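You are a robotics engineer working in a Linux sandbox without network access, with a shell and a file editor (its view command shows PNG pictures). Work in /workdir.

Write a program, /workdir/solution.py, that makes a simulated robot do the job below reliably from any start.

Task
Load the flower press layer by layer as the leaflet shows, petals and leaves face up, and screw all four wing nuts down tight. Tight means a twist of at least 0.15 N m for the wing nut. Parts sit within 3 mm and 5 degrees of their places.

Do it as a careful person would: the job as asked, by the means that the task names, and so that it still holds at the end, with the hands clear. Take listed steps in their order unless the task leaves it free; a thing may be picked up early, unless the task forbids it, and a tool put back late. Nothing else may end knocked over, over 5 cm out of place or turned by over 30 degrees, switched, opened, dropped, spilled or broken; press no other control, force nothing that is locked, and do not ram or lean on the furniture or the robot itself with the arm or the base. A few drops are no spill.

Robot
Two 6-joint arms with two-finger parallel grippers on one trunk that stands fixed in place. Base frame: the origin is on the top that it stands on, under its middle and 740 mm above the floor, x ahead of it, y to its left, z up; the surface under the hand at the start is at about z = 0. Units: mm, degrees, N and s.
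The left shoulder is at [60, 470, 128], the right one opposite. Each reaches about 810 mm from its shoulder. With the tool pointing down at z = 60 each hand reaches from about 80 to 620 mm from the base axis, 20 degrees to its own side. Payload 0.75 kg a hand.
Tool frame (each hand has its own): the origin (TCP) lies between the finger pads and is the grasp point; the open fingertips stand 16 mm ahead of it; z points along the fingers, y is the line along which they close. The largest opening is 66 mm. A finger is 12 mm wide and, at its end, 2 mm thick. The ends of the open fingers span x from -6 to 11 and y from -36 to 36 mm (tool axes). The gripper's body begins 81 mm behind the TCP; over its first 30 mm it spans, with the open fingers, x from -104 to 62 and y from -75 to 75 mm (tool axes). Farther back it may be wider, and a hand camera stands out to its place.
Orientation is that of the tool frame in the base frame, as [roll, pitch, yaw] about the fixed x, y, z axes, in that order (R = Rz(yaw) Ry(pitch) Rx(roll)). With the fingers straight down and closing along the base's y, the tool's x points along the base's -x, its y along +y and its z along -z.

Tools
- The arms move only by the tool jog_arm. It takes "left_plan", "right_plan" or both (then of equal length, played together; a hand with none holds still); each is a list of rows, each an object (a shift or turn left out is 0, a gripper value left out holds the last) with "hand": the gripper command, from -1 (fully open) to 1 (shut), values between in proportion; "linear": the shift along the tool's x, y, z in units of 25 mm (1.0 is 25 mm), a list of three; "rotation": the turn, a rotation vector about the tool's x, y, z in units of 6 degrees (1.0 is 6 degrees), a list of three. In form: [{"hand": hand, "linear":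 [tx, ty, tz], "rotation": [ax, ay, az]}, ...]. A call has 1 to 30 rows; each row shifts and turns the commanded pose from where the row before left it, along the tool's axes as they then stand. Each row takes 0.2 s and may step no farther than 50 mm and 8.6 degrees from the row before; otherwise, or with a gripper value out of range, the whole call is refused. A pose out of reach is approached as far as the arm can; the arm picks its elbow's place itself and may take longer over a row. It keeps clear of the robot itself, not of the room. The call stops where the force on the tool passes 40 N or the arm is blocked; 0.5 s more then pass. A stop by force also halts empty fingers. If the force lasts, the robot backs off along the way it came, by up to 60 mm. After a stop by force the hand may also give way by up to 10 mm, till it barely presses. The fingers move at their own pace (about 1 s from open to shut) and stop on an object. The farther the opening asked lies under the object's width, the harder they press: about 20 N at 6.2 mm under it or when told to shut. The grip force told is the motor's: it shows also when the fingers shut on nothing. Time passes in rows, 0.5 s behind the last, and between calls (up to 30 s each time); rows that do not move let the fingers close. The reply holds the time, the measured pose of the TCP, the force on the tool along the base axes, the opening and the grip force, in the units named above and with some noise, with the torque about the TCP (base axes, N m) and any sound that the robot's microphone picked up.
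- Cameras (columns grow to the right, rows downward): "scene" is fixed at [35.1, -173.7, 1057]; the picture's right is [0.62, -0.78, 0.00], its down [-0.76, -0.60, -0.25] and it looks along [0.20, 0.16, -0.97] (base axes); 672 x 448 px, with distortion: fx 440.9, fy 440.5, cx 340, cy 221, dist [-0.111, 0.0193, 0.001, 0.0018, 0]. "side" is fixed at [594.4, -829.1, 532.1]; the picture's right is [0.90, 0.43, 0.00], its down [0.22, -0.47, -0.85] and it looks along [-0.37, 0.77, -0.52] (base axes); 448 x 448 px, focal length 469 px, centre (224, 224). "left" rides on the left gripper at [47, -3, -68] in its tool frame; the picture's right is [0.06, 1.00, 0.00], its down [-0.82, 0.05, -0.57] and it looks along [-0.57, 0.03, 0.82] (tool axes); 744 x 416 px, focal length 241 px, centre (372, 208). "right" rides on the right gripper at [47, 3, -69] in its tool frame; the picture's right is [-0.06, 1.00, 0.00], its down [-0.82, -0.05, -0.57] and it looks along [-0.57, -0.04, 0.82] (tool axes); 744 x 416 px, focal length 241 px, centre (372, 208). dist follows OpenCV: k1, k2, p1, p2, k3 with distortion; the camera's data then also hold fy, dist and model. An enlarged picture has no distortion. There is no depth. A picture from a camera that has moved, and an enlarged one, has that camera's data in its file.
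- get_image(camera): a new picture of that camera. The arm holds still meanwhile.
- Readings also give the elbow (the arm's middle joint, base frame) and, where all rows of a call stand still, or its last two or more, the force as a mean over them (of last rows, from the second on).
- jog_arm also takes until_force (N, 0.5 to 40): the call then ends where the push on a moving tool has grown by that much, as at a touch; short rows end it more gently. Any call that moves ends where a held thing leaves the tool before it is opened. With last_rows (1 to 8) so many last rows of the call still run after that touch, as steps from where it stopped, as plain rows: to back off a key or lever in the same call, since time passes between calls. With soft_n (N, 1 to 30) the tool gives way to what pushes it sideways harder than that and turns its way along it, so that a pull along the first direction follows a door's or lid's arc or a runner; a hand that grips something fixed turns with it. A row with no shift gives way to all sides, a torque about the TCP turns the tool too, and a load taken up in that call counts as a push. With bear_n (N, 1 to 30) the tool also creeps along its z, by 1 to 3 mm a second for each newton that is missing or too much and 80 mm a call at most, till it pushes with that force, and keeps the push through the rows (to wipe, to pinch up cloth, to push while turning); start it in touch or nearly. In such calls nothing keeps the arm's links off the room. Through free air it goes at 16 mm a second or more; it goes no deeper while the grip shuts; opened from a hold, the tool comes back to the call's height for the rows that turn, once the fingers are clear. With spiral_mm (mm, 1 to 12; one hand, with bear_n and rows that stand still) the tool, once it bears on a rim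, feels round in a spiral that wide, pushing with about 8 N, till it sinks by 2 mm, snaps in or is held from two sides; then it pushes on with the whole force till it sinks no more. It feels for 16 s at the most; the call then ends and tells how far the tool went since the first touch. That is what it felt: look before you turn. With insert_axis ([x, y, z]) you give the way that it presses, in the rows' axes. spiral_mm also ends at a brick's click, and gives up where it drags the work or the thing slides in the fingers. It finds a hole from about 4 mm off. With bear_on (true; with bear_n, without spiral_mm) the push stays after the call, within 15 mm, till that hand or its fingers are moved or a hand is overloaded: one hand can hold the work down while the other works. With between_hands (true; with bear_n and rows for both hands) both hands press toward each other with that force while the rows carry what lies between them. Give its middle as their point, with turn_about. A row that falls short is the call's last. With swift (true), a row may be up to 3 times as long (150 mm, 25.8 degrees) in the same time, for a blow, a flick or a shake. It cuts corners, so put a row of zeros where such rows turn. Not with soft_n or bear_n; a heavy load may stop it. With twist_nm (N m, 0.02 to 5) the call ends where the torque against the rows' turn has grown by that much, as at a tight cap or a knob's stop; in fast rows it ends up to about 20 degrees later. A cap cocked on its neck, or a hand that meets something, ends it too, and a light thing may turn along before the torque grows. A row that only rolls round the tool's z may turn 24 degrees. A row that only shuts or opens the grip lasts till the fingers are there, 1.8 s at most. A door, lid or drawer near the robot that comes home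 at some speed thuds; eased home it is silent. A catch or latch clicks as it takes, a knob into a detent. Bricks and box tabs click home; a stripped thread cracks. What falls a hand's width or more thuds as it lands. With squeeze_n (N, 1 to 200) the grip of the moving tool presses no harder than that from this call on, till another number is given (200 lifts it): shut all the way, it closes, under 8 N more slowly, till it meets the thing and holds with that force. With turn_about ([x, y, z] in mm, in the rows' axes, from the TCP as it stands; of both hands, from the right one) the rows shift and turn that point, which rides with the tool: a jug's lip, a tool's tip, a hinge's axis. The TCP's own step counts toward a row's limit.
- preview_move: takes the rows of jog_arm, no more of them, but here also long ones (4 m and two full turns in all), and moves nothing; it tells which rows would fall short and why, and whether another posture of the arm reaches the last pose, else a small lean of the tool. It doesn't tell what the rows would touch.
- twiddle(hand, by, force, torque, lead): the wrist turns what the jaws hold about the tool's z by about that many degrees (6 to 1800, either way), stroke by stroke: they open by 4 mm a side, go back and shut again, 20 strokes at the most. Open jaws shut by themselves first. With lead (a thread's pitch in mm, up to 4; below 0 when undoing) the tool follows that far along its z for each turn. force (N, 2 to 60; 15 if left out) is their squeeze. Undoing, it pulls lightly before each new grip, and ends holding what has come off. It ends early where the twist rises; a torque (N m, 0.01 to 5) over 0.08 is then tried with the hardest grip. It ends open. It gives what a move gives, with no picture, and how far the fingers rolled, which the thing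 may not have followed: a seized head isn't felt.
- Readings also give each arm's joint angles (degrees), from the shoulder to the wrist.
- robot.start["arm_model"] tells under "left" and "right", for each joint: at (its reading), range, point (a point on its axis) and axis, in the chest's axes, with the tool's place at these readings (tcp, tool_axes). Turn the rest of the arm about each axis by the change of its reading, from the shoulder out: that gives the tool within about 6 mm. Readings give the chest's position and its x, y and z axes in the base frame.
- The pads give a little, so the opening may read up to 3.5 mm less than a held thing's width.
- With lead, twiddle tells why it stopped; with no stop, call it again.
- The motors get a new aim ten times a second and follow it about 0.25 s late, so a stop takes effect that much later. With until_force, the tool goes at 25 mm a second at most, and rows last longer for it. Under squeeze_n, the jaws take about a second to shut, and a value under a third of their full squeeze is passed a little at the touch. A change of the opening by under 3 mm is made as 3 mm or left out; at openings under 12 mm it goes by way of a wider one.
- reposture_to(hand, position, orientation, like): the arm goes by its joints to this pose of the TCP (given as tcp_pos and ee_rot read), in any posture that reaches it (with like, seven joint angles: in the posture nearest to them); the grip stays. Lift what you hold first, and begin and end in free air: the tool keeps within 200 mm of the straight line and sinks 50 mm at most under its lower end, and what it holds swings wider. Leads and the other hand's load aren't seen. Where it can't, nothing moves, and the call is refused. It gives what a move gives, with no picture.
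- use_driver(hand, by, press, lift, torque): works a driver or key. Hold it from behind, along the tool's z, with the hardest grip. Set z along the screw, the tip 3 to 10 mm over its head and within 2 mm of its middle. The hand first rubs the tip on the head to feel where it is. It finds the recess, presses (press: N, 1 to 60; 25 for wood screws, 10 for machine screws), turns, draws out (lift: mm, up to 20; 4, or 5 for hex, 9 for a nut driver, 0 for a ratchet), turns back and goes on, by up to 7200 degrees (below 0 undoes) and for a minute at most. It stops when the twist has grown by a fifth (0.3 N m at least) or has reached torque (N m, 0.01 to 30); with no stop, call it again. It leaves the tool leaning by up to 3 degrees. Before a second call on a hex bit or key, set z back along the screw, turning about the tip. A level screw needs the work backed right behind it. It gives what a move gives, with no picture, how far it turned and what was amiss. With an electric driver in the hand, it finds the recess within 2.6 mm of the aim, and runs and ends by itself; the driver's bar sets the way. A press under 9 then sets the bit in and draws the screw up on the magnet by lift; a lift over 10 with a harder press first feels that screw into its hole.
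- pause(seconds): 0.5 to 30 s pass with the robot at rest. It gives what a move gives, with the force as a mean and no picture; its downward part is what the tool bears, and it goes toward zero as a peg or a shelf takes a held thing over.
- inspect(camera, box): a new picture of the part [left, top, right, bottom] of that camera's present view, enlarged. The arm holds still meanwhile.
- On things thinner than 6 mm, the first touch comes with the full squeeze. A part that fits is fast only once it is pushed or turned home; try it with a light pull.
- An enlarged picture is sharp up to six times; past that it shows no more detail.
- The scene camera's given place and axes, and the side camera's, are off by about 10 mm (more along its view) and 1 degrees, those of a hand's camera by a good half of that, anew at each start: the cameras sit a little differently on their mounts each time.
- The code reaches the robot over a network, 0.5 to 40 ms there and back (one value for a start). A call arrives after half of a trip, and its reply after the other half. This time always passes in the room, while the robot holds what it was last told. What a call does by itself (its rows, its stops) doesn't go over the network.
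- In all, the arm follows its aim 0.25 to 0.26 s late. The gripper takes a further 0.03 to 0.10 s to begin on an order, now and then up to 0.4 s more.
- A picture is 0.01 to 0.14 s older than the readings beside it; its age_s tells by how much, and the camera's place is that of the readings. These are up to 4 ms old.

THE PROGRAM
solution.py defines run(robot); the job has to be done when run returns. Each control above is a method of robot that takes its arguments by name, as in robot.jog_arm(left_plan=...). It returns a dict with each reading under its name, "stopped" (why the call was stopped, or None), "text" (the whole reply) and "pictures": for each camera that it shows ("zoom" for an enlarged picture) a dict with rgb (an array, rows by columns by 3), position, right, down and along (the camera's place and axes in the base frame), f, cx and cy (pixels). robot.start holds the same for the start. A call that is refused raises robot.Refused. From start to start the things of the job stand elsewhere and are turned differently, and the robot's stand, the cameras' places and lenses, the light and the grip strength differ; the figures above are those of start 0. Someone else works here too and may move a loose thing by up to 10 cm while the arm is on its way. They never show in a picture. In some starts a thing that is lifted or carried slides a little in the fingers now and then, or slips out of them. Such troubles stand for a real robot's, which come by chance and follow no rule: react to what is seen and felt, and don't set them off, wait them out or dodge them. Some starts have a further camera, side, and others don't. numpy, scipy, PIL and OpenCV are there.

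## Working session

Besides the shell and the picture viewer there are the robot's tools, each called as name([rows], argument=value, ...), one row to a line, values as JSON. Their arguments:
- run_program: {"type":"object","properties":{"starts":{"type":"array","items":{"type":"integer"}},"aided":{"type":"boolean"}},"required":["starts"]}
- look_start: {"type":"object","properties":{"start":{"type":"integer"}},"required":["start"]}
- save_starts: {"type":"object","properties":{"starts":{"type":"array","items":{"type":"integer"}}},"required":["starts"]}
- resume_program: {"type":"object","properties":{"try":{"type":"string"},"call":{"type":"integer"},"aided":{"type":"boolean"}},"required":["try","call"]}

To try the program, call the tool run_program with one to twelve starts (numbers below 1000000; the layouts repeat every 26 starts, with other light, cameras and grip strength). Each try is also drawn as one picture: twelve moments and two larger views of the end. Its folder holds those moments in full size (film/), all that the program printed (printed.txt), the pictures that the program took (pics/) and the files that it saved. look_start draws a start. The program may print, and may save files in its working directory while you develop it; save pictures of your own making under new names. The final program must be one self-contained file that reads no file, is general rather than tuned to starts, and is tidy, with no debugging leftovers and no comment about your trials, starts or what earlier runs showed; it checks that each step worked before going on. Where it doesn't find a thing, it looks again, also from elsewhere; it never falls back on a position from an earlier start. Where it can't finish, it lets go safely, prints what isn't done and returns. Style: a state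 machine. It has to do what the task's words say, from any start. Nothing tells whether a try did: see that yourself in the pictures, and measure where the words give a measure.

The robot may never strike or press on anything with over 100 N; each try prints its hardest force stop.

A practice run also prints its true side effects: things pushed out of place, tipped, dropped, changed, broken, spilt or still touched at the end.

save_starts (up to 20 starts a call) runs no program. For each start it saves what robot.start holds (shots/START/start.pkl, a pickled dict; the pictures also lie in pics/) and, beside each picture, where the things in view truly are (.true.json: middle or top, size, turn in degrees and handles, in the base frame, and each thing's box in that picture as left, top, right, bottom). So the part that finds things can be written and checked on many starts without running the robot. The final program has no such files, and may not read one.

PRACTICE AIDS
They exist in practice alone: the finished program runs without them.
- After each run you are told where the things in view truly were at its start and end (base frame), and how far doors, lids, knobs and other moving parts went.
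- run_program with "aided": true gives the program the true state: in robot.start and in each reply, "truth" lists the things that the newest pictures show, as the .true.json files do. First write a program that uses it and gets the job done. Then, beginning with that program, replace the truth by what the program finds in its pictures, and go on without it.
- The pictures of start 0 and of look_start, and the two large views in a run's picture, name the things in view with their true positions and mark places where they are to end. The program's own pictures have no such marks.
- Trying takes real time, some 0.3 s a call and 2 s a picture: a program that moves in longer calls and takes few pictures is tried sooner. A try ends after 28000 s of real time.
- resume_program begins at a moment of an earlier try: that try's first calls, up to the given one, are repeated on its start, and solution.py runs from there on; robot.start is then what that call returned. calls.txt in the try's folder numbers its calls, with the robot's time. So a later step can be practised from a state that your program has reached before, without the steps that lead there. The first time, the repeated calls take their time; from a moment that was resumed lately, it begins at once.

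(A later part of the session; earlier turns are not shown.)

```bash
cd /workdir && cat src/c_shot.py src/d_kin.py src/e_a_room.py
```

```text
# ---------------------------------------------------------------------------
# Fitting a shape to the edges in a picture
# ---------------------------------------------------------------------------
class Shot:
    """A picture of a hand camera, with the joint readings at which it was taken."""

    def __init__(self, picture, joints, camera):
        self.rgb = np.asarray(picture["rgb"])
        self.focal = picture["f"]
        self.middle = np.array([picture["cx"], picture["cy"]]) - 0.5
        self.joints, self.camera = joints, camera
        self.colours = np.log(cv2.GaussianBlur(self.rgb.astype(np.float32), (0, 0), 0.8) + 12)
        self.clear = np.zeros(self.rgb.shape[:2], np.uint8)
        self.clear[3:-3, 3:-3] = 1

    def pixels(self, points):
        """Where points, given in the camera's frame, show."""
        return points[:, :2] / np.maximum(points[:, 2:], 1) * self.focal + self.middle

    def point(self, pixel, z):
        """The point at a height that shows at a pixel."""
        ray = self.camera[:3, :3] @ np.r_[(pixel - self.middle) / self.focal, 1]
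        return self.camera[:3, 3] + ray * (z - self.camera[2, 3]) / min(ray[2], -0.3)

    def silhouette(self, shape, pose, margin=0):
        mask = np.zeros_like(self.clear)
        view = inverse(self.camera) @ pose
        for solid in shape.solids:
            hull = cv2.convexHull(np.rint(self.pixels(carry(view, solid.corners))).astype(np.int32))
            cv2.fillConvexPoly(mask, hull, 1)
            if margin:
                cv2.polylines(mask, [hull], True, 1, 2 * int(margin) + 1)
        return mask

    def cover(self, shape, pose, margin):
        """Leaves out what a thing in the foreground hides."""
        self.clear &= 1 - self.silhouette(shape, pose, 2 + margin * self.focal / 100)

    def sample(self, pixels, image=None):
        return cv2.remap(self.colours if image is None else image, pixels.astype(np.float32), None,
                         cv2.INTER_LINEAR, borderMode=cv2.BORDER_REPLICATE)

    def top_view(self, corner, size, cell, z):
        """The colours on a level grid, and which of its cells are in plain view."""
        cells = np.indices(size).reshape(2, -1).T
        points = carry(inverse(self.camera), at_height(corner + cells * cell, z))
        return self.sample(self.pixels(points).reshape(*size, 2)), self.shows(points).reshape(size)

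    def shows(self, points):
        """Tells which points, given in the camera's frame, are in plain view."""
        size = self.clear.shape
        pixels = np.rint(np.clip(self.pixels(points), 0, (size[1] - 1, size[0] - 1))).astype(int)
        return (points[:, 2] > 10) & (self.clear[pixels[:, 1], pixels[:, 0]] > 0)


class Edges:
    """Points along the visible edges of a shape in a given view (its pose in
    the camera's frame), and how strong an edge the picture has across each."""

    def __init__(self, shot, shape, view, reach, warm):
        self.shot = shot
        eye = inverse(view)[:3, 3]
        loops = [solid.corners[cv2.convexHull(shot.pixels(carry(view, solid.corners)).astype(np.float32),
                                              returnPoints=False)[:, 0]] for solid in shape.solids]
        outer = sum(map(len, loops))
        loops += [rim for rim in shape.rims if eye[2] > rim[0, 2]]
        first, last = np.vstack(loops), np.vstack([np.roll(loop, -1, axis=0) for loop in loops])
        spans = shot.pixels(carry(view, last)) - shot.pixels(carry(view, first))
        lengths = np.linalg.norm(spans, axis=1) + 1e-9
        ends = np.cumsum(np.minimum(lengths, 2000))
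        along = np.arange(1, ends[-1], max(4, ends[-1] / 700))
        piece = np.searchsorted(ends, along)
        part = (ends[piece] - along) / np.minimum(lengths, 2000)[piece]
        points = last[piece] + (first - last)[piece] * part[:, None]
        seen = shot.shows(carry(view, points))
        seen[seen] = ~shape.hides(eye, points[seen], -0.25)
        if warm:
            seen &= piece < outer
        self.points, self.loops = points[seen], np.repeat(np.arange(len(loops)), list(map(len, loops)))[piece[seen]]
        tangents = (spans / lengths[:, None])[piece[seen]]
        self.normals = np.c_[tangents[:, 1], -tangents[:, 0]]
        self.start = shot.pixels(carry(view, self.points))
        if len(self.points) < 12:
            return
        self.step = max(0.5, reach / 40)
        self.offsets = np.arange(-reach, reach + 1e-6, self.step)
        across = self.start[:, None] + self.normals[:, None] * self.offsets[:, None]
        colours = sum(shot.sample(across + tangents[:, None] * k) for k in (-1.5, 0, 1.5)) / 3
        slope = np.gradient(colours, axis=1) / min(self.step, 1.5)
        strength = np.maximum(slope[..., 1] - slope[..., 0], 0) * 2 if warm else np.linalg.norm(slope, axis=2)
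        self.strength = strength / (strength + 0.06)
        before, here, after = strength[:, :-2], strength[:, 1:-1], strength[:, 2:]
        self.peaks = np.where((here >= before) & (here > after) & (here > 0.012), self.strength[:, 1:-1], 0)
        self.places = self.offsets[1:-1] + self.step / 2 * np.clip(
            (before - after) / np.minimum(before - 2 * here + after, -1e-9), -1, 1)

    def slopes(self, view):
        """How far each point moves across its edge for a twist of the shape."""
        points = carry(view, self.points)
        depth = points[:, 2:]
        pull = np.c_[self.normals / depth, -(self.normals * points[:, :2]).sum(1, keepdims=True) / depth ** 2]
        pull = self.shot.focal * pull @ view[:3, :3]
        return np.c_[pull, np.cross(self.points, pull)]

    def misses(self, view, doubt):
        """The way from each point to the likeliest edge, and that edge's strength."""
        moved = ((self.shot.pixels(carry(view, self.points)) - self.start) * self.normals).sum(1)
        ways = self.places - moved[:, None]
        likely = self.peaks * np.exp(-0.5 * (ways / doubt) ** 2)
        best = np.arange(len(ways)), likely.argmax(1)
        return ways[best], np.where(likely[best] > 1e-6, self.peaks[best], 0)

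    def search(self, view, twists, blur):
        """The twist, out of many, that lays the points on the strongest edges."""
        size = 2 * int(blur / self.step) + 1
        strength = cv2.blur(cv2.dilate(self.peaks, np.ones((1, size))), (size, 1))
        index = np.rint((twists @ self.slopes(view).T - self.offsets[1]) / self.step).astype(int)
        return twists[strength[np.arange(len(strength)), np.clip(index, 0, strength.shape[1] - 1)].mean(1).argmax()]


class Fit:
    """A shape's pose in a picture. The guess may be off by a slack (mm) along
    the table and by a slack_yaw about the vertical; beyond that, its doubt
    (mm along and across the table, degrees of tilt and of yaw) holds it. The
    score is the share of the edges found, in the direction where it is least."""

    def __init__(self, shot, shape, guess, slack=3.0, slack_yaw=3.0, doubt=(3, 1, 0.5, 3), warm=False):
        self.shot, self.score, self.count = shot, 0.0, 0
        self.view = self.guess = inverse(shot.camera) @ guess
        scale = shot.focal / max(self.view[2, 3], 30)
        size = np.linalg.norm(shape.corners[:, :2], axis=1).max()
        to_own = np.kron(np.eye(2), guess[:3, :3].T)
        spread = np.array(doubt)[[0, 0, 1, 2, 2, 3]] * [1, 1, 1, DEG, DEG, DEG]
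        self.prior = to_own @ np.diag(spread ** -2.0) @ to_own.T
        if slack:
            swing = slack_yaw * DEG * size
            edges = Edges(shot, shape, self.view, (1.4 * slack + swing + 1) * scale, warm)
            if len(edges.points) < 12:
                return
            pitch = max(slack / 8, 0.7 / scale)
            steps = np.arange(-slack, slack + pitch / 2, pitch)
            yaws = np.linspace(-slack_yaw, slack_yaw, 2 * min(int(swing / pitch), 6) + 1) if swing > pitch else [0]
            twists = np.array(list(itertools.product(steps, steps, [0], [0], [0], np.multiply(yaws, DEG)))) @ to_own.T
            self.view = self.guess = self.view @ from_twist(edges.search(self.view, twists, 0.6 * pitch * scale))
            self.refine(shape, max(3, (pitch + 0.4 * doubt[1] + 0.5 * spread[3] * size) * scale), warm)
        for width in (max(3, 0.7 * scale), 2):
            self.refine(shape, width, False)

    def refine(self, shape, width, warm):
        edges = Edges(self.shot, shape, self.view, 2.5 * width + 1, warm)
        self.score, self.count = 0.0, len(edges.points)
        if self.count < 12:
            return
        for doubt in np.geomspace(width, max(1, width / 4), 6):
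            ways, strength = edges.misses(self.view, doubt)
            slopes = edges.slopes(self.view)
            weights = strength / (1 + (ways / doubt) ** 2) ** 2 / (3 * doubt ** 2)
            self.information = slopes.T @ (slopes * weights[:, None])
            pull = slopes.T @ (weights * ways) + self.prior @ to_twist(inverse(self.view) @ self.guess)
            self.view = self.view @ from_twist(np.linalg.solve(self.information + self.prior, pull))
        ways, strength = edges.misses(self.view, 1.5)
        near = max(1.2, 0.25 * self.shot.focal / self.view[2, 3])
        self.hits = (abs(ways) < near) & (strength > 0.25)
        weights = (edges.normals @ circle(1, 16)[:8].T) ** 2
        self.score, self.edges = (self.hits @ weights / (weights.sum(0) + 1)).min(), edges

    def share(self, loops):
        """The share of the edges found on some of the shape's solids."""
        return self.hits[np.isin(self.edges.loops, loops)].sum() / (np.isin(self.edges.loops, loops).sum() + 1)

    @property
    def pose(self):
        return self.shot.camera @ self.view


# ---------------------------------------------------------------------------
# The arms' kinematics, and their calibration on the press base and the fingers
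# ---------------------------------------------------------------------------
SHOULDERS = {"left": np.array([60, 470, 128.1]), "right": np.array([60, -470, 128.1])}
SENSES = {"left": np.array([-1, 1, 1, -1, 1, -1]), "right": np.ones(6)}
JOINT_AXES = (2, 1, 1, 0, 1, 0)
LINKS = (np.eye(4), shift(60, 0, 300) @ turn(1, -90), shift(300), np.eye(4), np.eye(4), shift(199.8) @ turn(1, 90))
JOINT_LOW = {"left": np.array([-170, -20, 30, -130, 25, -166]), "right": np.array([-170, -40, 30, -130, 25, -166])}
JOINT_HIGH = np.array([170, 66, 156, 130, 122, 166])
EASY_LOW = np.array([-170, -15, 62, -60, 38, -150])
EASY_HIGH = np.array([170, 50, 146, 60, 108, 150])


def forward(side, joints):
    """The tool's pose, and the twist (base frame) that a degree of each joint gives."""
    pose = shift(*SHOULDERS[side])
    axes, points = np.empty((6, 3)), np.empty((6, 3))
    for k, (axis, sense, link) in enumerate(zip(JOINT_AXES, SENSES[side], LINKS)):
        axes[k], points[k] = pose[:3, axis] * sense * DEG, pose[:3, 3]
        pose = pose @ turn(axis, joints[k] * sense) @ link
    return pose, np.hstack([np.cross(points, axes), axes]).T


def backward(side, tool):
    """The joint angles for a tool pose, with the elbow up; None if it is too far."""
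    wrist = tool[:3, 3] - 199.8 * tool[:3, 2] - SHOULDERS[side]
    upper, fore, far = np.hypot(60, 300), 300, np.linalg.norm(wrist)
    if not 50 < far < upper + fore:
        return None
    offset = np.arctan2(60, 300) / DEG
    waist = np.arctan2(wrist[1], wrist[0]) / DEG
    lift = np.arccos((upper ** 2 + far ** 2 - fore ** 2) / (2 * upper * far)) + np.arcsin(wrist[2] / far)
    shoulder = 90 - lift / DEG - offset
    elbow = np.arccos((far ** 2 - upper ** 2 - fore ** 2) / (2 * upper * fore)) / DEG + offset
    rest = (turn(1, 90 - shoulder - elbow) @ turn(2, -waist) @ tool @ turn(1, -90))[:3, :3]
    roll = np.arctan2(rest[1, 0], -rest[2, 0]) / DEG
    pitch = np.arccos(np.clip(rest[0, 0], -1, 1)) / DEG
    twist = np.arctan2(rest[0, 1], rest[0, 2]) / DEG
    return np.array([waist, shoulder, elbow, roll, pitch, twist]) * SENSES[side]


def strain(joints):
    """How many degrees the joints are beyond the range in which the arm works well."""
    return np.maximum(np.maximum(EASY_LOW - joints, joints - EASY_HIGH), 0).sum()


class Body:
    """How an arm truly stands for its joint readings. The errors are those of
    the joints' zeros (6), of their sag (6), of the camera's mount (6) and of
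    the arm's foot (3)."""

    SPREAD = np.r_[2, 2, 2, 5, 5, 5, 0.01, 0.4, 0.4, 0.6, 0.6, 0.01, 5, 5, 5, [0.6 * DEG] * 3, 1.5, 1.5, 1]

    def __init__(self, side, given_mount):
        self.side, self.given_mount = side, given_mount
        self.errors = np.zeros(21)

    @property
    def mount(self):
        return self.given_mount @ from_twist(self.errors[12:18])

    def levers(self, joints):
        tool, twists = forward(self.side, joints)
        weight = carry(tool, [0, 0, -100])
        return -(twists[2] + np.cross(twists[3:].T, weight)[:, 2]) / DEG / 500

    def true_joints(self, joints):
        return joints + self.errors[:6] + self.errors[6:12] * self.levers(joints)

    def tool(self, joints):
        return shift(*self.errors[18:]) @ forward(self.side, self.true_joints(joints))[0]

    def joints(self, tool):
        """The readings at which the tool truly has this pose; None if it is too far."""
        true = backward(self.side, shift(*-self.errors[18:]) @ tool)
        if true is None:
            return None
        return 2 * true - self.errors[:6] - self.true_joints(true - self.errors[:6])

    def camera_slopes(self, joints):
        """The camera's pose, and its twist (base frame) for each of the errors."""
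        twists = forward(self.side, self.true_joints(joints))[1]
        camera = self.tool(joints) @ self.mount
        return camera, np.hstack([twists, twists * self.levers(joints), adjoint(camera), np.eye(6)[:, :3]])


class Calibration:
    """Finds both arms' errors from views of the fingers and of the base."""

    SHAKE = np.diag([0.25] * 3 + [0.08 * DEG] * 3) ** 2

    def __init__(self, bodies):
        self.bodies = bodies
        self.places = []
        self.views = []

    def new_place(self, pose):
        """The base stands somewhere new."""
        self.places.append(level(pose[0, 3], pose[1, 3], 0, yaw_of(pose)))
        self.solve()

    def count(self, body):
        """How many views of the base agree for an arm."""
        return sum(view[0] is body and view[4] is not None and misfit < 40
                   for view, misfit in zip(self.views, self.misfits))

    def gain(self, body, joints, distance):
        """How much a view of the base from there would tell."""
        slopes = np.zeros((6, len(self.covariance)))
        own = slopes[:, 21 * self.bodies.index(body):][:, :21]
        own[:] = adjoint(inverse(self.places[-1])) @ body.camera_slopes(joints)[1]
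        slopes[[0, 1, 5], [-3, -2, -1]] = -1
        noise = self.SHAKE * (distance / 190) ** 2
        return np.linalg.slogdet(np.eye(6) + np.linalg.solve(noise, slopes @ self.covariance @ slopes.T))[1]

    def add(self, body, fit, of_base):
        there = adjoint(inverse(fit.view))
        noise = there @ self.SHAKE @ there.T * (1 if of_base else 0.2)
        weight = np.linalg.solve(np.eye(6) + fit.information @ noise, fit.information)
        self.views.append((body, fit.shot.joints, fit.view, weight, len(self.places) - 1 if of_base else None))
        self.solve()

    def solve(self):
        size = 21 * len(self.bodies)
        stiffness = np.r_[np.tile(Body.SPREAD, len(self.bodies)) ** -2.0, np.full(3 * len(self.places), 1e-6)]
        for scale in (1e4, 300, 30, 15):
            normal = np.diag(stiffness)
            pull = -stiffness * np.concatenate([body.errors for body in self.bodies] + [np.zeros(3)] * len(self.places))
            self.misfits = []
            for body, joints, view, weight, place in self.views:
                slopes = np.zeros((6, len(stiffness)))
                own = slopes[:, 21 * self.bodies.index(body):][:, :21]
                if place is None:
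                    miss = to_twist(body.mount @ view)
                    own[:, 12:18] = -adjoint(body.mount)
                else:
                    camera, twists = body.camera_slopes(joints)
                    miss = to_twist(inverse(self.places[place]) @ camera @ view)
                    own[:] = -adjoint(inverse(self.places[place])) @ twists
                    slopes[[0, 1, 5], size + 3 * place + np.arange(3)] = 1
                self.misfits.append(miss @ weight @ miss)
                weighted = slopes.T @ weight / (1 + self.misfits[-1] / scale)
                normal += weighted @ slopes
                pull += weighted @ miss
            step = np.linalg.solve(normal, pull)
            for body, change in zip(self.bodies, step[:size].reshape(-1, 21)):
                body.errors += change
            for place, (x, y, yaw) in enumerate(step[size:].reshape(-1, 3)):
                self.places[place] = self.places[place] @ level(x, y, 0, yaw / DEG)
        self.covariance = np.linalg.inv(normal)


# ---------------------------------------------------------------------------
# A map of how high things stand on the table
# ---------------------------------------------------------------------------
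MAST = np.array([-12.0, 0.0])
LEFT_WALL = 600


def off_mat(shot):
    """Tells which pixels show something else than the mat, the least red thing there is."""
    redness = shot.colours[..., 0] - shot.colours[..., 1]
    return (redness > np.percentile(redness[shot.clear > 0], 20) + 0.11).astype(np.uint8)


def disc(radius):
    return cv2.getStructuringElement(cv2.MORPH_ELLIPSE, (2 * radius + 1, 2 * radius + 1))


class Room:
    """The table is free where it has been seen bare. What else has been seen is
    taken to be as high as the rack, or to rise like the leaflet at the far side."""

    CORNER, SIZE, CELL = np.array([-150.0, -800.0]), (360, 640), 2.5
    CLUTTER, UNSEEN, NEAR_SIDE, FAR_SIDE = 25, 90, 100, 480
    ROBOT = [(0, 0, 46, 36), (0, 0, 33, 76)] + [(60, y, *size) for y in (470, -470) for size in ((122, 12), (68, 200))]

    def __init__(self):
        self.x, self.y = self.CORNER[:, None, None] + np.indices(self.SIZE) * self.CELL
        self.forget()
        self.build()

    def forget(self):
        self.seen, self.bare = np.zeros(self.SIZE, bool), np.zeros(self.SIZE, bool)

    def carve(self, shot, things):
        """Learns from a picture; the table under and behind the known things is bare."""
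        covered = off_mat(shot)
        for thing in things:
            covered &= 1 - shot.silhouette(thing.shape, thing.pose, shot.focal / 70)
        points = carry(inverse(shot.camera), np.c_[self.x.ravel(), self.y.ravel(), np.zeros(self.x.size)])
        seen = (shot.shows(points) & (points[:, 2] < 650)).reshape(self.SIZE)
        covered = shot.sample(shot.pixels(points).reshape(*self.SIZE, 2), covered.astype(np.float32)) > 0.5
        covered = cv2.morphologyEx((covered & seen).astype(np.uint8), cv2.MORPH_OPEN, disc(1))
        self.seen |= seen
        self.bare |= seen & (cv2.morphologyEx(covered, cv2.MORPH_CLOSE, disc(5)) == 0)

    def build(self):
        low = self.seen | (self.x < self.NEAR_SIDE)
        heights = np.where(self.bare, 0, np.where(low, self.CLUTTER, self.UNSEEN)).astype(np.float32)
        for row in np.flatnonzero(self.x[:, 0] > self.FAR_SIDE):
            heights[row] = np.where(self.bare[row], 0, np.maximum(heights[row], heights[row - 1] + 1.5 * self.CELL))
        for x, y, radius, height in self.ROBOT:
            heights[(np.hypot(self.x - x, self.y - y) < radius) & ~self.bare] = height
        self.fixed = heights
        self.space = cv2.distanceTransform((heights == 0).astype(np.uint8), cv2.DIST_L2, 5) * self.CELL
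        self.furnish([])

    def furnish(self, things):
        """Draws the things that the hand has to keep clear of."""
        heights = self.fixed.copy()
        solids = [carry(thing.pose, solid.corners) for thing in things
                  for solid in thing.shape.solids + thing.shape.screens]
        for corners in solids:
            layer = np.zeros(self.SIZE, np.float32)
            cv2.fillConvexPoly(layer, cv2.convexHull(np.fliplr(self.cells(corners)).astype(np.int32)), corners[:, 2].max())
            np.maximum(heights, layer, out=heights)
        self.tight, self.snug, self.wide = (cv2.dilate(heights, disc(cells)) for cells in (1, 3, 7))

    def cells(self, points):
        return np.clip(np.rint((points[..., :2] - self.CORNER) / self.CELL).astype(int), 0, np.subtract(self.SIZE, 1))

    def at(self, grid, points):
        cells = self.cells(points)
        return grid[cells[..., 0], cells[..., 1]]

    def intrusion(self, points, margin):
        """How far points come into a margin over the things, or near the mast or the wall."""
        over = (3 * self.at(self.snug, points) + self.at(self.wide, points)) / 4 + margin - points[:, 2]
        beside = np.maximum(32 + margin - np.linalg.norm(points[:, :2], axis=1), points[:, 1] - LEFT_WALL)
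        return max(0, over.max(), beside.max())

    def crowding(self, points, floor):
        """How many finger points are in things that stand higher than a floor."""
        heights = self.at(self.tight, points)
        return ((heights > floor) & (heights + 1 > points[:, 2])).sum()
```

```bash
cd /workdir && cat src/e_b_arm.py
```

```text
# ---------------------------------------------------------------------------
# Moving an arm and looking with its camera
# ---------------------------------------------------------------------------
class Trouble(Exception):
    """A step did not work."""


def camera_of(picture):
    pose = shift(*picture["position"])
    pose[:3, :3] = Rotation.from_matrix(np.c_[picture["right"], picture["down"], picture["along"]]).as_matrix()
    return pose


def eased(count):
    """Shares of a way, row by row, that begin and end gently."""
    share = np.arange(1, count + 1) / count
    return share ** 2 * (3 - 2 * share)


class Arm:
    """One arm. Its aim is the joint angles last commanded. The joints trail the
    aim by a lag, which is steady as long as the tool keeps going down; so every
    exact move comes from above. Its load is the part that it carries, and its
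    hold that part's pose in the tool's frame."""

    APPROACH = (0.6, 1, 1, 0.65, 0.35, 0.15, 0.04, 0, 0)
    USUAL_LAG = np.array([0, 0.5, 0, 0, 0.2, 0])
    HUB = np.array([35, 0, 90, 0, 90])

    def __init__(self, robot, side, room):
        self.robot, self.side, self.room = robot, side, room
        self.opening = OPEN
        self.load, self.hold, self.width = None, None, 0
        self.lag = self.USUAL_LAG
        self.read(robot.start)
        self.aim, self.aim_known = self.joints - self.lag, False
        picture = robot.get_image(camera=side)["pictures"][side]
        self.body = Body(side, inverse(forward(side, self.joints)[0]) @ camera_of(picture))
        self.lens = picture["f"], np.array([picture["cx"], picture["cy"]]), np.flip(picture["rgb"].shape[:2])

    def read(self, reply):
        told = shift(*reply[self.side + "_tcp_pos"])
        told[:3, :3] = Rotation.from_euler("xyz", reply[self.side + "_ee_rot"], degrees=True).as_matrix()
        self.joints = backward(self.side, told)
        if self.joints is None:
            self.joints = np.delete(reply[self.side + "_joint angles"], 2)
        self.gap = reply[self.side + "_finger_gap"]
        self.force = np.array(reply[self.side + "_wrist_force"])
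        self.torque = np.array(reply[self.side + "_torque"])

    @property
    def tool(self):
        return self.body.tool(self.joints)

    @property
    def goal(self):
        return self.body.tool(self.aim + self.lag)

    @property
    def carried(self):
        """The pose of the load."""
        return self.tool @ self.hold

    @property
    def holds(self):
        """Whether the fingers are still as far apart as when they took the load."""
        return self.load is not None and self.gap > max(5, self.width - 3)

    def solve(self, tool):
        """The readings for a tool pose; None where the arm cannot take it."""
        joints = self.body.joints(tool)
        if joints is None or (joints < JOINT_LOW[self.side]).any() or (joints > JOINT_HIGH).any():
            return None
        return joints

    def effort(self, tool, gap=OPEN, floor=0):
        """How ill a tool pose suits the arm and the room; infinite if it is out of reach."""
        joints = self.solve(tool)
        if joints is None:
            return np.inf
        return (strain(joints) + 5 * self.room.intrusion(carry(tool, HAND_POINTS), 4)
                + 3 * self.room.crowding(carry(tool, finger_points(gap)), floor))

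    def permits(self, tool):
        """Asks the robot whether the arm may come down to a tool pose that is near its own body."""
        way = min(((np.r_[place[:2], 0] - tool[:3, 3]) * [1, 1, 0] for place in (MAST, SHOULDERS[self.side])),
                  key=np.linalg.norm)
        if np.linalg.norm(way) > 190:
            return True
        joints = self.body.joints(shift(*way * 4 / np.linalg.norm(way)) @ tool)
        stops = [self.aim, np.r_[self.HUB, joints[5]], self.raised(joints, 90), joints]
        rows = [self.row(*ends) for first, last in zip(stops, stops[1:])
                for ends in itertools.pairwise(np.linspace(first, last, 7))]
        return "short" not in self.robot.preview_move(**{self.side + "_plan": rows})["text"]

    def need(self, tool):
        joints = self.solve(tool)
        if joints is None:
            raise Trouble(f"the {self.side} arm cannot reach {np.rint(tool[:3, 3])}")
        return joints

    def over(self, tool, height):
        """A tool pose raised by a height, or by as much of it as the arm can."""
        tools = (shift(z=z) @ tool for z in np.linspace(height, 0, 5))
        return next((higher for higher in tools if self.solve(higher) is not None), tool)

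    def row(self, first, last):
        """The row that takes the arm from one joint aim to another."""
        step = to_twist(inverse(forward(self.side, first)[0]) @ forward(self.side, last)[0])
        return {"hand": float(1 - 2 * self.opening / OPEN), "linear": (step[:3] / 25).round(6).tolist(),
                "rotation": (step[3:] / DEG / 6).round(6).tolist()}

    def send(self, aims, **options):
        """Plays joint aims, a row for each. Returns why the arm stopped short, or None."""
        rows = []
        for aim in aims:
            whole = to_twist(inverse(forward(self.side, self.aim)[0]) @ forward(self.side, aim)[0])
            only_roll = abs(aim - self.aim)[:5].max() < 1e-9
            count = 1 + int(max(np.linalg.norm(whole[:3]) / 46, np.linalg.norm(whole[3:]) / DEG / (23 if only_roll else 8.2)))
            rows += [self.row(*ends) for ends in itertools.pairwise(np.linspace(self.aim, aim, count + 1))]
            self.aim = aim
        for first in range(0, len(rows), 30):
            reply = self.robot.jog_arm(**{self.side + "_plan": rows[first:first + 30]}, **options)
            self.read(reply)
            if reply["stopped"] or abs(self.joints - self.aim).max() > 6:
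                self.aim, self.aim_known = self.joints, False
                return reply["stopped"] or "the arm fell short"
        return None

    def play(self, aims):
        stopped = self.send(aims)
        if stopped:
            raise Trouble(stopped)

    def renew_aim(self):
        """A stop leaves the commanded pose uncertain; in free air it is set anew."""
        if not self.aim_known:
            told = forward(self.side, self.aim)[0]
            try:
                self.read(self.robot.reposture_to(
                    hand=self.side, position=told[:3, 3].tolist(), like=np.insert(self.aim, 2, 0).tolist(),
                    orientation=Rotation.from_matrix(told[:3, :3]).as_euler("xyz", degrees=True).tolist()))
                self.aim_known = True
            except self.robot.Refused:
                pass

    def line(self, tool, pace):
        """Aims along a straight line to a tool pose, at about so many mm a row."""
        first = self.goal
        way, swing = tool[:3, 3] - first[:3, 3], to_twist(inverse(first) @ tool) * [0, 0, 0, 1, 1, 1]
        count = 3 + int(max(np.linalg.norm(way) / pace, np.linalg.norm(swing) / DEG / 5))
        aims = []
        for share in eased(count):
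            joints = self.body.joints(shift(*way * share) @ first @ from_twist(swing * share))
            if joints is None or (joints < JOINT_LOW[self.side] - 7)[1:3].any():
                break
            aims.append(joints - self.lag)
        return aims or [self.aim]

    def rise(self, height, pace=25):
        """Lifts the tool straight up to a height, or as far as the arm allows."""
        if self.tool[2, 3] < height - 8:
            self.play(self.line(shift(z=height + 8 - self.goal[2, 3]) @ self.goal, pace))
            self.renew_aim()

    def swing(self, joints, rest=0):
        """Goes by the joints, which bows the way upward and outward."""
        target = joints - self.lag
        poses = [forward(self.side, aim)[0] for aim in np.linspace(self.aim, target, 7)]
        steps = np.array([to_twist(inverse(a) @ b) for a, b in zip(poses, poses[1:])])
        count = 3 + int(6 * max(np.linalg.norm(steps[:, :3], axis=1).max() / 30,
                                np.linalg.norm(steps[:, 3:], axis=1).max() / DEG / 5.4))
        legs = 1 + count // 28
        for end in np.linspace(self.aim, target, legs + 1)[1:]:
            aims = self.aim + np.outer(eased(min(28, count // legs + 2 * (legs > 1))), end - self.aim)
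            self.play(list(aims) + [end] * (rest if np.allclose(end, target) else 0))

    def raised(self, joints, height):
        """The joints with the tool at a height or above. Where the arm cannot take it
        straight up, it goes toward the middle of the arm's reach, or the arm tips back."""
        tool = self.body.tool(joints)
        lift, reach = height - tool[2, 3], apart(tool, SHOULDERS[self.side])
        if lift <= 0:
            return joints
        inward = (tool[:3, 3] - SHOULDERS[self.side]) * [1, 1, 0] * (330 / reach - 1)
        options = (self.solve(shift(*UP * lift + inward * share) @ tool) for share in (0, 0.15, 0.3, 0.5))
        tipped = np.maximum(joints - [0, lift / reach / DEG, 0, 0, 0, 0], JOINT_LOW[self.side])
        return next((option for option in options if option is not None), tipped)

    def route(self, joints):
        """The lowest way to some joints on which hand and load are clear of all things."""
        points = [HAND_POINTS, finger_points(self.gap)[::3]]
        if self.load:
            corners = carry(self.hold, self.load.shape.corners)
            points += [np.linspace(corners, corners.mean(0), 4).reshape(-1, 3)]
        points, here = np.vstack(points), self.aim + self.lag
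        hubs = [np.r_[self.HUB, roll] for roll in (here[5], joints[5])]
        best = np.inf, None
        for height, by_hub in itertools.product((40, 60, 80, 100, 120, 145, 170, 200, 240), (False, True)):
            detour = height / 20 + 12 * by_hub
            if detour < best[0]:
                stops = [self.raised(here, height), *hubs * by_hub, self.raised(joints, height)]
                way = np.vstack([np.linspace(a, b, 2 + int(abs((b - a) * [3, 3, 3, 1, 1, 1]).max() / 7))
                                 for a, b in zip(stops, stops[1:])])
                risk = sum(self.room.intrusion(carry(self.body.tool(q), points), 28) for q in way)
                best = min(best, (detour + risk / 2, stops), key=lambda option: option[0])
        return best[1]

    def travel(self, tool):
        """Goes to a tool pose, over all things on the way, and comes to rest."""
        joints = self.need(tool)
        stops = self.route(joints)
        height = self.body.tool(stops[0])[2, 3]
        self.rise(height)
        self.renew_aim()
        self.lag = self.USUAL_LAG
        for stop in stops[int(self.tool[2, 3] > height - 15):]:
            if min(abs(stop - joints).max(), abs(stop - self.aim - self.lag).max()) > 0.5:
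                self.swing(stop)
        self.swing(joints, rest=2)
        self.lag = (self.joints - self.aim) * [0, 1, 1, 0, 1, 0]

    def settle(self, tool, tolerance=0.7, tries=6):
        """Comes down to a tool pose again and again, learning the lag, till it is there."""
        joints = self.need(tool)
        above = self.solve(shift(z=32) @ tool)
        lift = np.zeros(6) if above is None else above - joints
        lift[1] = min(lift[1], -2.5)
        for attempt in range(tries):
            self.play([joints - self.lag + lift * share for share in self.APPROACH])
            lag, miss = self.joints - self.aim, self.tool[:3, 3] - tool[:3, 3]
            if np.hypot(*miss[:2]) < tolerance and abs(miss[2]) < 3:
                break
            self.lag = self.lag + (lag - self.lag) * (0.5 if attempt else 0.8)
        self.lag = lag

    def lower(self, tool, pace=9, **options):
        """Goes on down to a tool pose. Returns why it stopped short, or None."""
        aims = self.line(tool, pace)
        return self.send(aims + aims[-1:], **options)

    def creep(self, tool, pace=9):
        """Like lower, but the last mm are made step by step, and only till the tool touches."""
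        friction = max(self.force[2], 3)
        stopped = self.lower(shift(z=3) @ tool, pace)
        for _ in range(6):
            over = self.tool[2, 3] - tool[2, 3]
            if stopped or over < 0.6 or self.force[2] > friction + 3.5:
                break
            stopped = self.send(self.line(shift(z=-min(over, 1.5)) @ self.goal, pace)[-1:])
        return stopped

    def ease(self):
        """Takes the downward push off the tool; the joints' friction keeps it in place."""
        for _ in range(3):
            self.play(self.line(shift(z=4) @ self.goal, 9)[-1:])
            if self.force[2] < 2.5:
                break

    def lift_off(self):
        """Rises a little by the shoulder alone; the fingers swerve when all joints turn back at once."""
        self.play([self.aim - [0, angle, 0, 0, 0, 0] for angle in (1, 2, 3)])

    def stand_off(self, margin):
        """Draws the load out to a margin from the arm's own foot, where it could catch in rising."""
        corners = (carry(self.carried, self.load.shape.corners) - SHOULDERS[self.side]) * [1, 1, 0]
        nearest = min(corners, key=np.linalg.norm)
        if np.linalg.norm(nearest) < margin:
            self.play(self.line(shift(*nearest * (margin / np.linalg.norm(nearest) - 1)) @ self.goal, 8))

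    def grip(self, opening, **options):
        self.opening = opening
        return self.send([self.aim], **options)

    def shoot(self, points=None, box=None):
        """A picture: the whole view, a box of it, or the part around some points."""
        focal, middle, size = self.lens
        if points is not None:
            seen = carry(inverse(self.tool @ self.body.mount), points)
            pixels = np.clip(seen[:, :2] / np.maximum(seen[:, 2:], 20) * focal + middle, 0, size)
            half = np.clip(max(np.ptp(pixels, axis=0) / size), 1 / 6, 1) * size / 2
            centre = np.clip((pixels.min(0) + pixels.max(0)) / 2, half, size - half)
            box = np.r_[centre - half, centre + half] if half[0] < 0.45 * size[0] else None
        if box is None:
            picture = self.robot.get_image(camera=self.side)["pictures"][self.side]
        else:
            picture = self.robot.inspect(camera=self.side, box=[float(v) for v in box])["pictures"]["zoom"]
        shot = Shot(picture, self.joints, self.tool @ self.body.mount)
        shot.cover(fingers(self.gap, True), self.tool, 1)
        return shot

    def shoot_at(self, shape, pose, margin):
        """A picture of a thing and of a margin around it."""
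        corners = carry(pose, shape.corners)
        return self.shoot(np.vstack([corners + offset for offset in at_height(rectangle(margin, margin), 0)]))

    def viewpoint(self, point, yaw, lean, distance):
        """The tool pose that has a point in the middle of the camera's free field."""
        tool = pointing_down(yaw, lean)
        return shift(*(point - carry(tool @ self.body.mount, np.array([0, -0.45, 0.893]) * distance))) @ tool
```

```bash
cd /workdir && cat src/f_find.py src/g_plan.py; cat dev/h.py; cat t.sh; awk 'length>120 {print FILENAME": "FNR": "length}' src/*.py
```

```text
# ---------------------------------------------------------------------------
# Finding things in a picture
# ---------------------------------------------------------------------------
def outline_points(outline, pitch):
    """Points along a convex outline about the origin, with their outward normals."""
    outline = outline[np.argsort(np.arctan2(outline[:, 1], outline[:, 0]))]
    points, normals = [], []
    for first, last in zip(outline, np.roll(outline, -1, axis=0)):
        length = np.linalg.norm(last - first)
        count = max(1, round(length / pitch))
        points += [first + (last - first) * (k + 0.5) / count for k in range(count)]
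        normals += [np.arctan2(first[0] - last[0], last[1] - first[1]) / DEG] * count
    return np.array(points), np.array(normals)


def hunt(shot, outline, z, blur, warm, count):
    """The likeliest level poses of an outline at a height, anywhere in a picture.
    With warm, only edges count that are warmer in colour on their inside."""
    cell, size, border, step = 2.5, 320, 36, 5
    corner = shot.point(np.flip(shot.clear.shape) / 2, z)[:2] - size * cell / 2
    colours, seen = shot.top_view(corner, (size, size), cell, z)
    seen = cv2.erode(seen.astype(np.float32), np.ones((3, 3)))
    slopes = np.gradient(cv2.GaussianBlur(colours, (0, 0), 0.6), axis=(0, 1))
    if warm:
        slopes = [slope[..., 1:2] - slope[..., :1] for slope in slopes]
    width = 2 * round(blur / cell) + 1
    edges = []
    for c, s in circle(1, 360 // step).astype(np.float32):
        across, along = c * slopes[0] + s * slopes[1], c * slopes[1] - s * slopes[0]
        strength = np.maximum(across[..., 0], 0) if warm else np.linalg.norm(across, axis=2)
        strength = np.maximum(strength - 1.5 * np.linalg.norm(along, axis=2), 0) * seen
        strength = cv2.dilate(strength / (strength + 0.04), np.ones((width, width)))
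        edges.append(cv2.blur(strength, (width, width)) * seen)
    points, normals = outline_points(outline, 9)
    inner = size - 2 * border
    yaws = np.arange(0, 180, step)
    scores = np.zeros((len(yaws), inner, inner), np.float32)
    for score, yaw in zip(scores, yaws):
        cells = np.rint(points @ turn(2, yaw)[:2, :2].T / cell).astype(int) + border
        for (i, j), normal in zip(cells, normals):
            score += edges[round((normal + yaw) / step) % len(edges)][i:i + inner, j:j + inner]
    best, poses = scores.max(0) / len(points), []
    while len(poses) < count and best.max() > 0.25:
        i, j = np.unravel_index(best.argmax(), best.shape)
        poses.append(level(*(corner + (np.array([i, j]) + border) * cell), 0, yaws[scores[:, i, j].argmax()]))
        cv2.circle(best, (int(j), int(i)), round(40 / cell), 0, -1)
    return poses


def best_fit(fits, enough=0.9):
    """The best of some fits, which are made only till one is good enough."""
    best = None
    for fit in fits:
        if best is None or fit.score > best.score:
            best = fit
        if best.score > enough:
            break
    return best


def fit_wood(shot, shape, guess, telling, rough):
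    """Fits the press or the board, whose telling solids have to show. With rough,
    the camera may be off by several degrees."""
    def attempt(x, z):
        doubt = (20, 10, 4, 8) if rough else (8, 2, 0.7, 5)
        fit = Fit(shot, shape, guess @ shift(x, 0, z), 10, 5, doubt, warm=True)
        fit = Fit(shot, shape, fit.pose, 4, 2, doubt)
        fit.score = fit.score and min(fit.score, fit.share(telling) + 0.1)
        return fit

    return best_fit((attempt(x, z) for z in (0, -14, 14)[:1 + 2 * rough] for x in (0, -8, 8)), 0.85)


def specks(shot, things):
    """The kinds and places of small things on the mat: collars are of brass, wing nuts of steel."""
    covered = off_mat(shot) & shot.clear
    for thing in things:
        covered &= 1 - shot.silhouette(thing.shape, thing.pose, shot.focal / 100)
    covered = cv2.morphologyEx(cv2.morphologyEx(covered, cv2.MORPH_OPEN, disc(1)), cv2.MORPH_CLOSE, disc(3))
    count, labels, boxes, middles = cv2.connectedComponentsWithStats(covered)
    yellowness = (shot.colours - colour_of_mat(shot)) @ [0, 1, -1]
    for label in range(1, count):
        left, top, width, height, area = boxes[label]
        point = shot.point(middles[label], 6)
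        scale = carry(inverse(shot.camera), point)[2] / shot.focal
        whole = shot.clear[max(0, top - 8):top + height + 8, max(0, left - 8):left + width + 8].all()
        if whole and 70 < area * scale ** 2 < 900 and max(width, height) * scale < 50:
            yellow = np.percentile(yellowness[labels == label], 95)
            if not 0.12 < yellow < 0.35:
                yield NUT if yellow < 0.2 else COLLAR, point


def fit_small_part(shot, kind, point):
    """Fits a collar or wing nut at a point, however it lies. A lying collar has so
    plain an outline that it fits a standing one too, so it counts for less."""
    def attempt(guess):
        turns = kind is NUT or tilt_of(guess) > 0
        doubt = (4, 1.5, 7 if tilt_of(guess) else 0.5, 12 if turns else 0.1)
        fit = Fit(shot, kind.shape, shift(*point[:2]) @ guess, 5, 15 * turns, doubt)
        fit.score -= 0.2 * (kind is COLLAR and turns)
        return fit

    rests = [(-9, DROOP, 0)] + [(-8, 0, roll) for roll in ROLLS] if kind is NUT else [(-4.5, 0, 0)]
    guesses = [turn(2, yaw) for yaw in range(0, 180, 30 if kind is NUT else 180)]
    guesses += [turn(2, heading) @ lying(kind, *rest) for rest in rests for heading in range(0, 360, 30)]
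    return best_fit(map(attempt, guesses), 0.85)


def colour_of_mat(shot):
    return np.median(shot.colours[(off_mat(shot) == 0) & (shot.clear > 0)], axis=0)


def tints(shot, view, points, mat):
    """How much redder, lighter and bluer than the mat some points of a thing are."""
    points = carry(view, points)
    colours = shot.sample(shot.pixels(points)[None])[0][shot.shows(points)] - mat
    return colours - colours[:, [1]] * [1, 0, 1]


def kind_of_sheet(fit, mat):
    """Tells the blotters apart by the tint of their petals or leaves, and the plain sheets by their own."""
    border = tints(fit.shot, fit.view, at_height(outline_points(SHEET * 0.88, 5)[0], 3), mat)
    middle = tints(fit.shot, fit.view, lattice(3, (3, -50, 50, -12, 12), (3, -50, 50, -12, 12)), mat)
    if min(len(border), len(middle)) < 20:
        return None
    paper = np.median(border, axis=0)
    flora = middle[np.linalg.norm((middle - paper)[:, ::2], axis=1) > 0.12]
    if len(flora) > len(middle) / 4:
        tint, play = np.median(flora, axis=0)[::2], 0.45
        known = {(1.85, 0.6): PINK, (-0.18, -0.62): GREEN, (0.72, 0.17): WHITE}
    else:
        tint, play = paper[::2], 0.15
        known = {(0.46, -0.31): CARD, (0.48, 0.07): UPTURNED, (0.13, -0.18): UPTURNED,
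                 (0.25, 0.04): PAD if paper[1] < -0.05 else UPTURNED}
    nearest = min(known, key=lambda usual: apart(usual, tint))
    return known[nearest] if apart(nearest, tint) < play else None


# ---------------------------------------------------------------------------
# Choosing among ways to do a thing, and where the press should stand
# ---------------------------------------------------------------------------
PLANK_EDGE, SHEET_EDGE = (at_height(np.vstack([outline, outline_points(outline, 12)[0]]), 0) for outline in (PLANK, SHEET))


def easiest(options, effort, limit=80, allowed=lambda choice: True):
    """Of options (bias, choice), the allowed choice with the least bias plus effort."""
    least, best = limit, None
    for bias, choice in sorted(options, key=lambda option: option[0]):
        if bias >= least:
            break
        cost = bias + effort(choice)
        if cost < least and allowed(choice):
            least, best = cost, choice
    if best is None:
        raise Trouble("there is no room for the hand")
    return best


def awkwardness(pose, with_left, margin=0):
    """By how many mm the press stands too far for exact work, or too near the mast."""
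    studs = carry(pose, at_height(STUDS, 0))
    cost = (max(0, max(apart(stud, SHOULDERS["right"]) for stud in studs) - 515 + margin)
            + 3 * max(0, 170 + margin - min(apart(stud, MAST) for stud in studs)))
    if with_left:
        cost += min(strain_of_laying(pose @ turn(2, flip), margin) for flip in (0, 180))
    return cost


def strain_of_laying(seat, margin):
    """How far the left wrist would be too far out, too twisted or too near the mast in laying a sheet."""
    reach = carry(seat, [75, 0, 0]) - SHOULDERS["left"]
    return (max(0, np.hypot(*reach[:2]) - 520 + margin)
            + 2 * max(0, abs(wrap(yaw_of(seat) - bearing(reach))) - 142 + margin)
            + 3 * max(0, 70 + margin - apart(carry(seat, [170, 0, 0]), MAST)))


class Pull:
    """One stud is pulled straight to a point, and the press trails it."""

    TRAIL = 126.0

    def __init__(self, pose, number, station):
        self.number = number
        self.start, self.end = (carry(place, [*STUDS[number], 0]) for place in (pose, station))
        way, length = self.end - self.start, apart(self.start, self.end)
        first = wrap(bearing(self.start - pose[:3, 3]) - bearing(way))
        self.path = []
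        for share in np.linspace(0, 1, 2 + int(length / 15))[1:]:
            angle = 2 * np.arctan(np.tan(first * DEG / 2) * np.exp(-share * length / self.TRAIL)) / DEG
            self.path.append(level(*(self.start + way * share), yaw_of(pose) + angle - first) @ shift(*-STUDS[number]))
        self.length, self.arm, self.grip = length, None, None

    def choose_grip(self, arms, height):
        """Returns the effort of the best grip. The stud only holds if the fingers close along the pull."""
        grips = [(arm, pinch(height, bearing(self.end - self.start) + side, lean, 4), abs(lean) / 10)
                 for arm in arms for side in (90, -90) for lean in (0, 20, -20)]
        efforts = [bias + max(arm.effort(shift(*point) @ grip, floor=STUD_TOP + 1) for point in (self.start, self.end))
                   for arm, grip, bias in grips]
        self.arm, self.grip, _ = grips[np.argmin(efforts)]
        return min(efforts)


def plan_drag(press, arms, parts, stuck, with_left):
    """The best pulls that take the press to a better place, and the parts in their
    way or close to that place. Parts that are stuck cannot be taken away."""
    room, plans, options = arms[0].room, {}, []

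    def clearance(pose):
        return room.at(room.space, carry(pose, PLANK_EDGE)).min()

    def badness(pose):
        return awkwardness(pose, with_left, 10) + sum(max(0, 60 - distance(part, [pose])) for part in stuck)

    margin, present = min(16, clearance(press.pose) - 1), badness(press.pose)
    for x, y, swing in itertools.product(range(180, 361, 15), range(-200, 21, 15), range(-90, 91, 15)):
        station = level(x, y, 0, yaw_of(press.pose) + swing)
        cost = badness(station)
        if cost < present - 5 and clearance(station) > margin:
            cost += max(0, 45 - room.at(room.space, carry(station, at_height(STUDS, 0))).min())
            options += [(cost + apart(station, press.pose) / 30 + abs(swing) / 15, (station, k)) for k in range(4)]

    def effort(option):
        station, number = option
        pulls = [Pull(press.pose, number, station)]
        while len(pulls) < 3:
            pull = max((Pull(pulls[-1].path[-1], k, station) for k in range(4)), key=lambda pull: pull.length)
            if pull.length < 10:
                break
            pulls.append(pull)
        path = [pose for pull in pulls for pose in pull.path]
        if (pulls[0].length < 10 or min(map(clearance, path)) < margin
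                or any(distance(part, path) < min(8, distance(part, [press.pose])) for part in stuck)):
            return np.inf
        plans[id(option)] = pulls, [part for part in parts if part not in stuck
                                    and (distance(part, path) < 18 or distance(part, path[-1:]) < 40)]
        return (sum(2 + pull.choose_grip(arms, press.top + 15) / 3 for pull in pulls)
                + 3 * len(plans[id(option)][1]) + max(0, awkwardness(path[-1], with_left) - awkwardness(station, with_left)))

    return plans[id(easiest(options, effort, 300))]


def distance(part, path):
    """How near a part is to the press on a path."""
    edge = PLANK_EDGE if part.kind is BOARD else SHEET_EDGE if part.kind in SHEETS else part.shape.corners
    points = carry(part.pose, edge)
    return min(np.maximum(abs(carry(inverse(pose), points)[:, :2]) - PLANK[1], 0).sum(1).min() for pose in path)
import pickle,os,sys,time,glob
np.set_printoptions(precision=2,suppress=True,linewidth=200)
def D(t): return t*[1,1,1,1/DEG,1/DEG,1/DEG]
class Proxy:
    """counts calls, keeps newest truth"""
    def __init__(s,r,n=0): s.r=r; s.n=n; s.start=r.start; s.Refused=r.Refused; s.truth=r.start.get('truth'); s.t=r.start.get('t',0); s.last=None
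    def __getattr__(s,k):
        f=getattr(s.r,k)
        def g(**a):
            s.n+=1; x=f(**a); s.t=x.get('t',s.t); s.last=x
            with open('log.txt','a') as o:
                sd='left' if ('left_plan' in a or a.get('hand')=='left' or a.get('camera')=='left') else 'right'
                extra=[l for l in x['text'].split('\n') if not l.startswith(('t:','left_','right_','chest','left joints','right joints','stops so far'))]
                print(s.n,k,s.t,sd,len(a.get(sd+'_plan',[])),{u:v for u,v in a.items() if not u.endswith('plan') and u not in('box','like','orientation','position','camera')},*[x.get(sd+u,'') for u in('_tcp_pos','_joint angles','_wrist_force','_torque','_finger_gap','_grip_force')],*(extra if k not in('inspect','get_image') else []),file=o)
            if x.get('truth') is not None and x.get('pictures'): s.truth=x['truth']
            if x.get('stopped') and 'held thing' not in x['stopped']: print(f'   [{s.n}] {k} stopped:',x['stopped'][:150])
            if x.get('sound') or 'ound' in x['text'].replace('round','').replace('found',''): print(f'   [{s.n}] sound:',[l for l in x['text'].split('\n') if 'ound' in l])
            return x
        return g
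def _named(): return {id(v):k for k,v in globals().items() if isinstance(v,Shape) or (isinstance(v,type) and v.__module__==Shape.__module__)}
def dump(obj,path):
    N=_named()
    class P(pickle.Pickler):
        def persistent_id(s,o):
            if isinstance(o,Proxy): return 'ROBOT'
            return N.get(id(o))
    with open(path,'wb') as f: P(f,4).dump(obj)
def load(path,robot=None):
    class U(pickle.Unpickler):
        def persistent_load(s,k): return robot if k=='ROBOT' else globals()[k]
    return U(open(path,'rb')).load()
def overlay(fit,text=''):
    im=np.ascontiguousarray(fit.shot.rgb[...,::-1]).copy()
    if fit.count>=12:
        for p,o in zip(fit.shot.pixels(carry(fit.view,fit.edges.points)),fit.hits): cv2.circle(im,tuple(np.round(p*16).astype(int)),14,(0,255,0) if o else (0,0,255),-1,cv2.LINE_AA,4)
    cv2.putText(im,f'{text} s={fit.score:.2f} n={fit.count}',(3,410),0,.6,(255,0,255),2)
    return im
def P6(T): return '(%.1f %.1f %.1f y%.1f t%.1f)'%(*T[:3,3],yaw_of(T),tilt_of(T))
def keep(robot,fit,text):
    os.makedirs('ov',exist_ok=True); cv2.imwrite(f'ov/{robot.n:04d}_{text}.jpg',overlay(fit,text))
    print(f'  [{robot.n}] {text} s={fit.score:.2f} n={fit.count} {P6(fit.pose)}')
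def true_of(robot,name,pose):
    c=[t for t in robot.truth or [] if name in t['name']]
    if not c: return None
    t=min(c,key=lambda t:np.hypot(*(np.array(t['centre'][:2])-pose[:2,3])))
    return {k:v for k,v in t.items() if k not in('box','size')}
#!/bin/bash
# t.sh run from to
awk -v a=$2 -v n=$3 '{if (match($0,/\[[0-9]+/)) {x=substr($0,RSTART+1,RLENGTH-1)+0; if (x>=a && x<=n) print}}' /workdir/runs/$1/trace.txt | cut -c1-${4:-140}
src/b_things.py: 111: 121
src/b_things.py: 214: 121
src/e_a_room.py: 66: 123
src/e_b_arm.py: 121: 126
src/g_plan.py: 6: 123
src/g_plan.py: 101: 125
src/h_job.py: 9: 122
src/h_job.py: 145: 123
src/h_job.py: 174: 122
src/h_job.py: 179: 123
src/h_job.py: 623: 121
```

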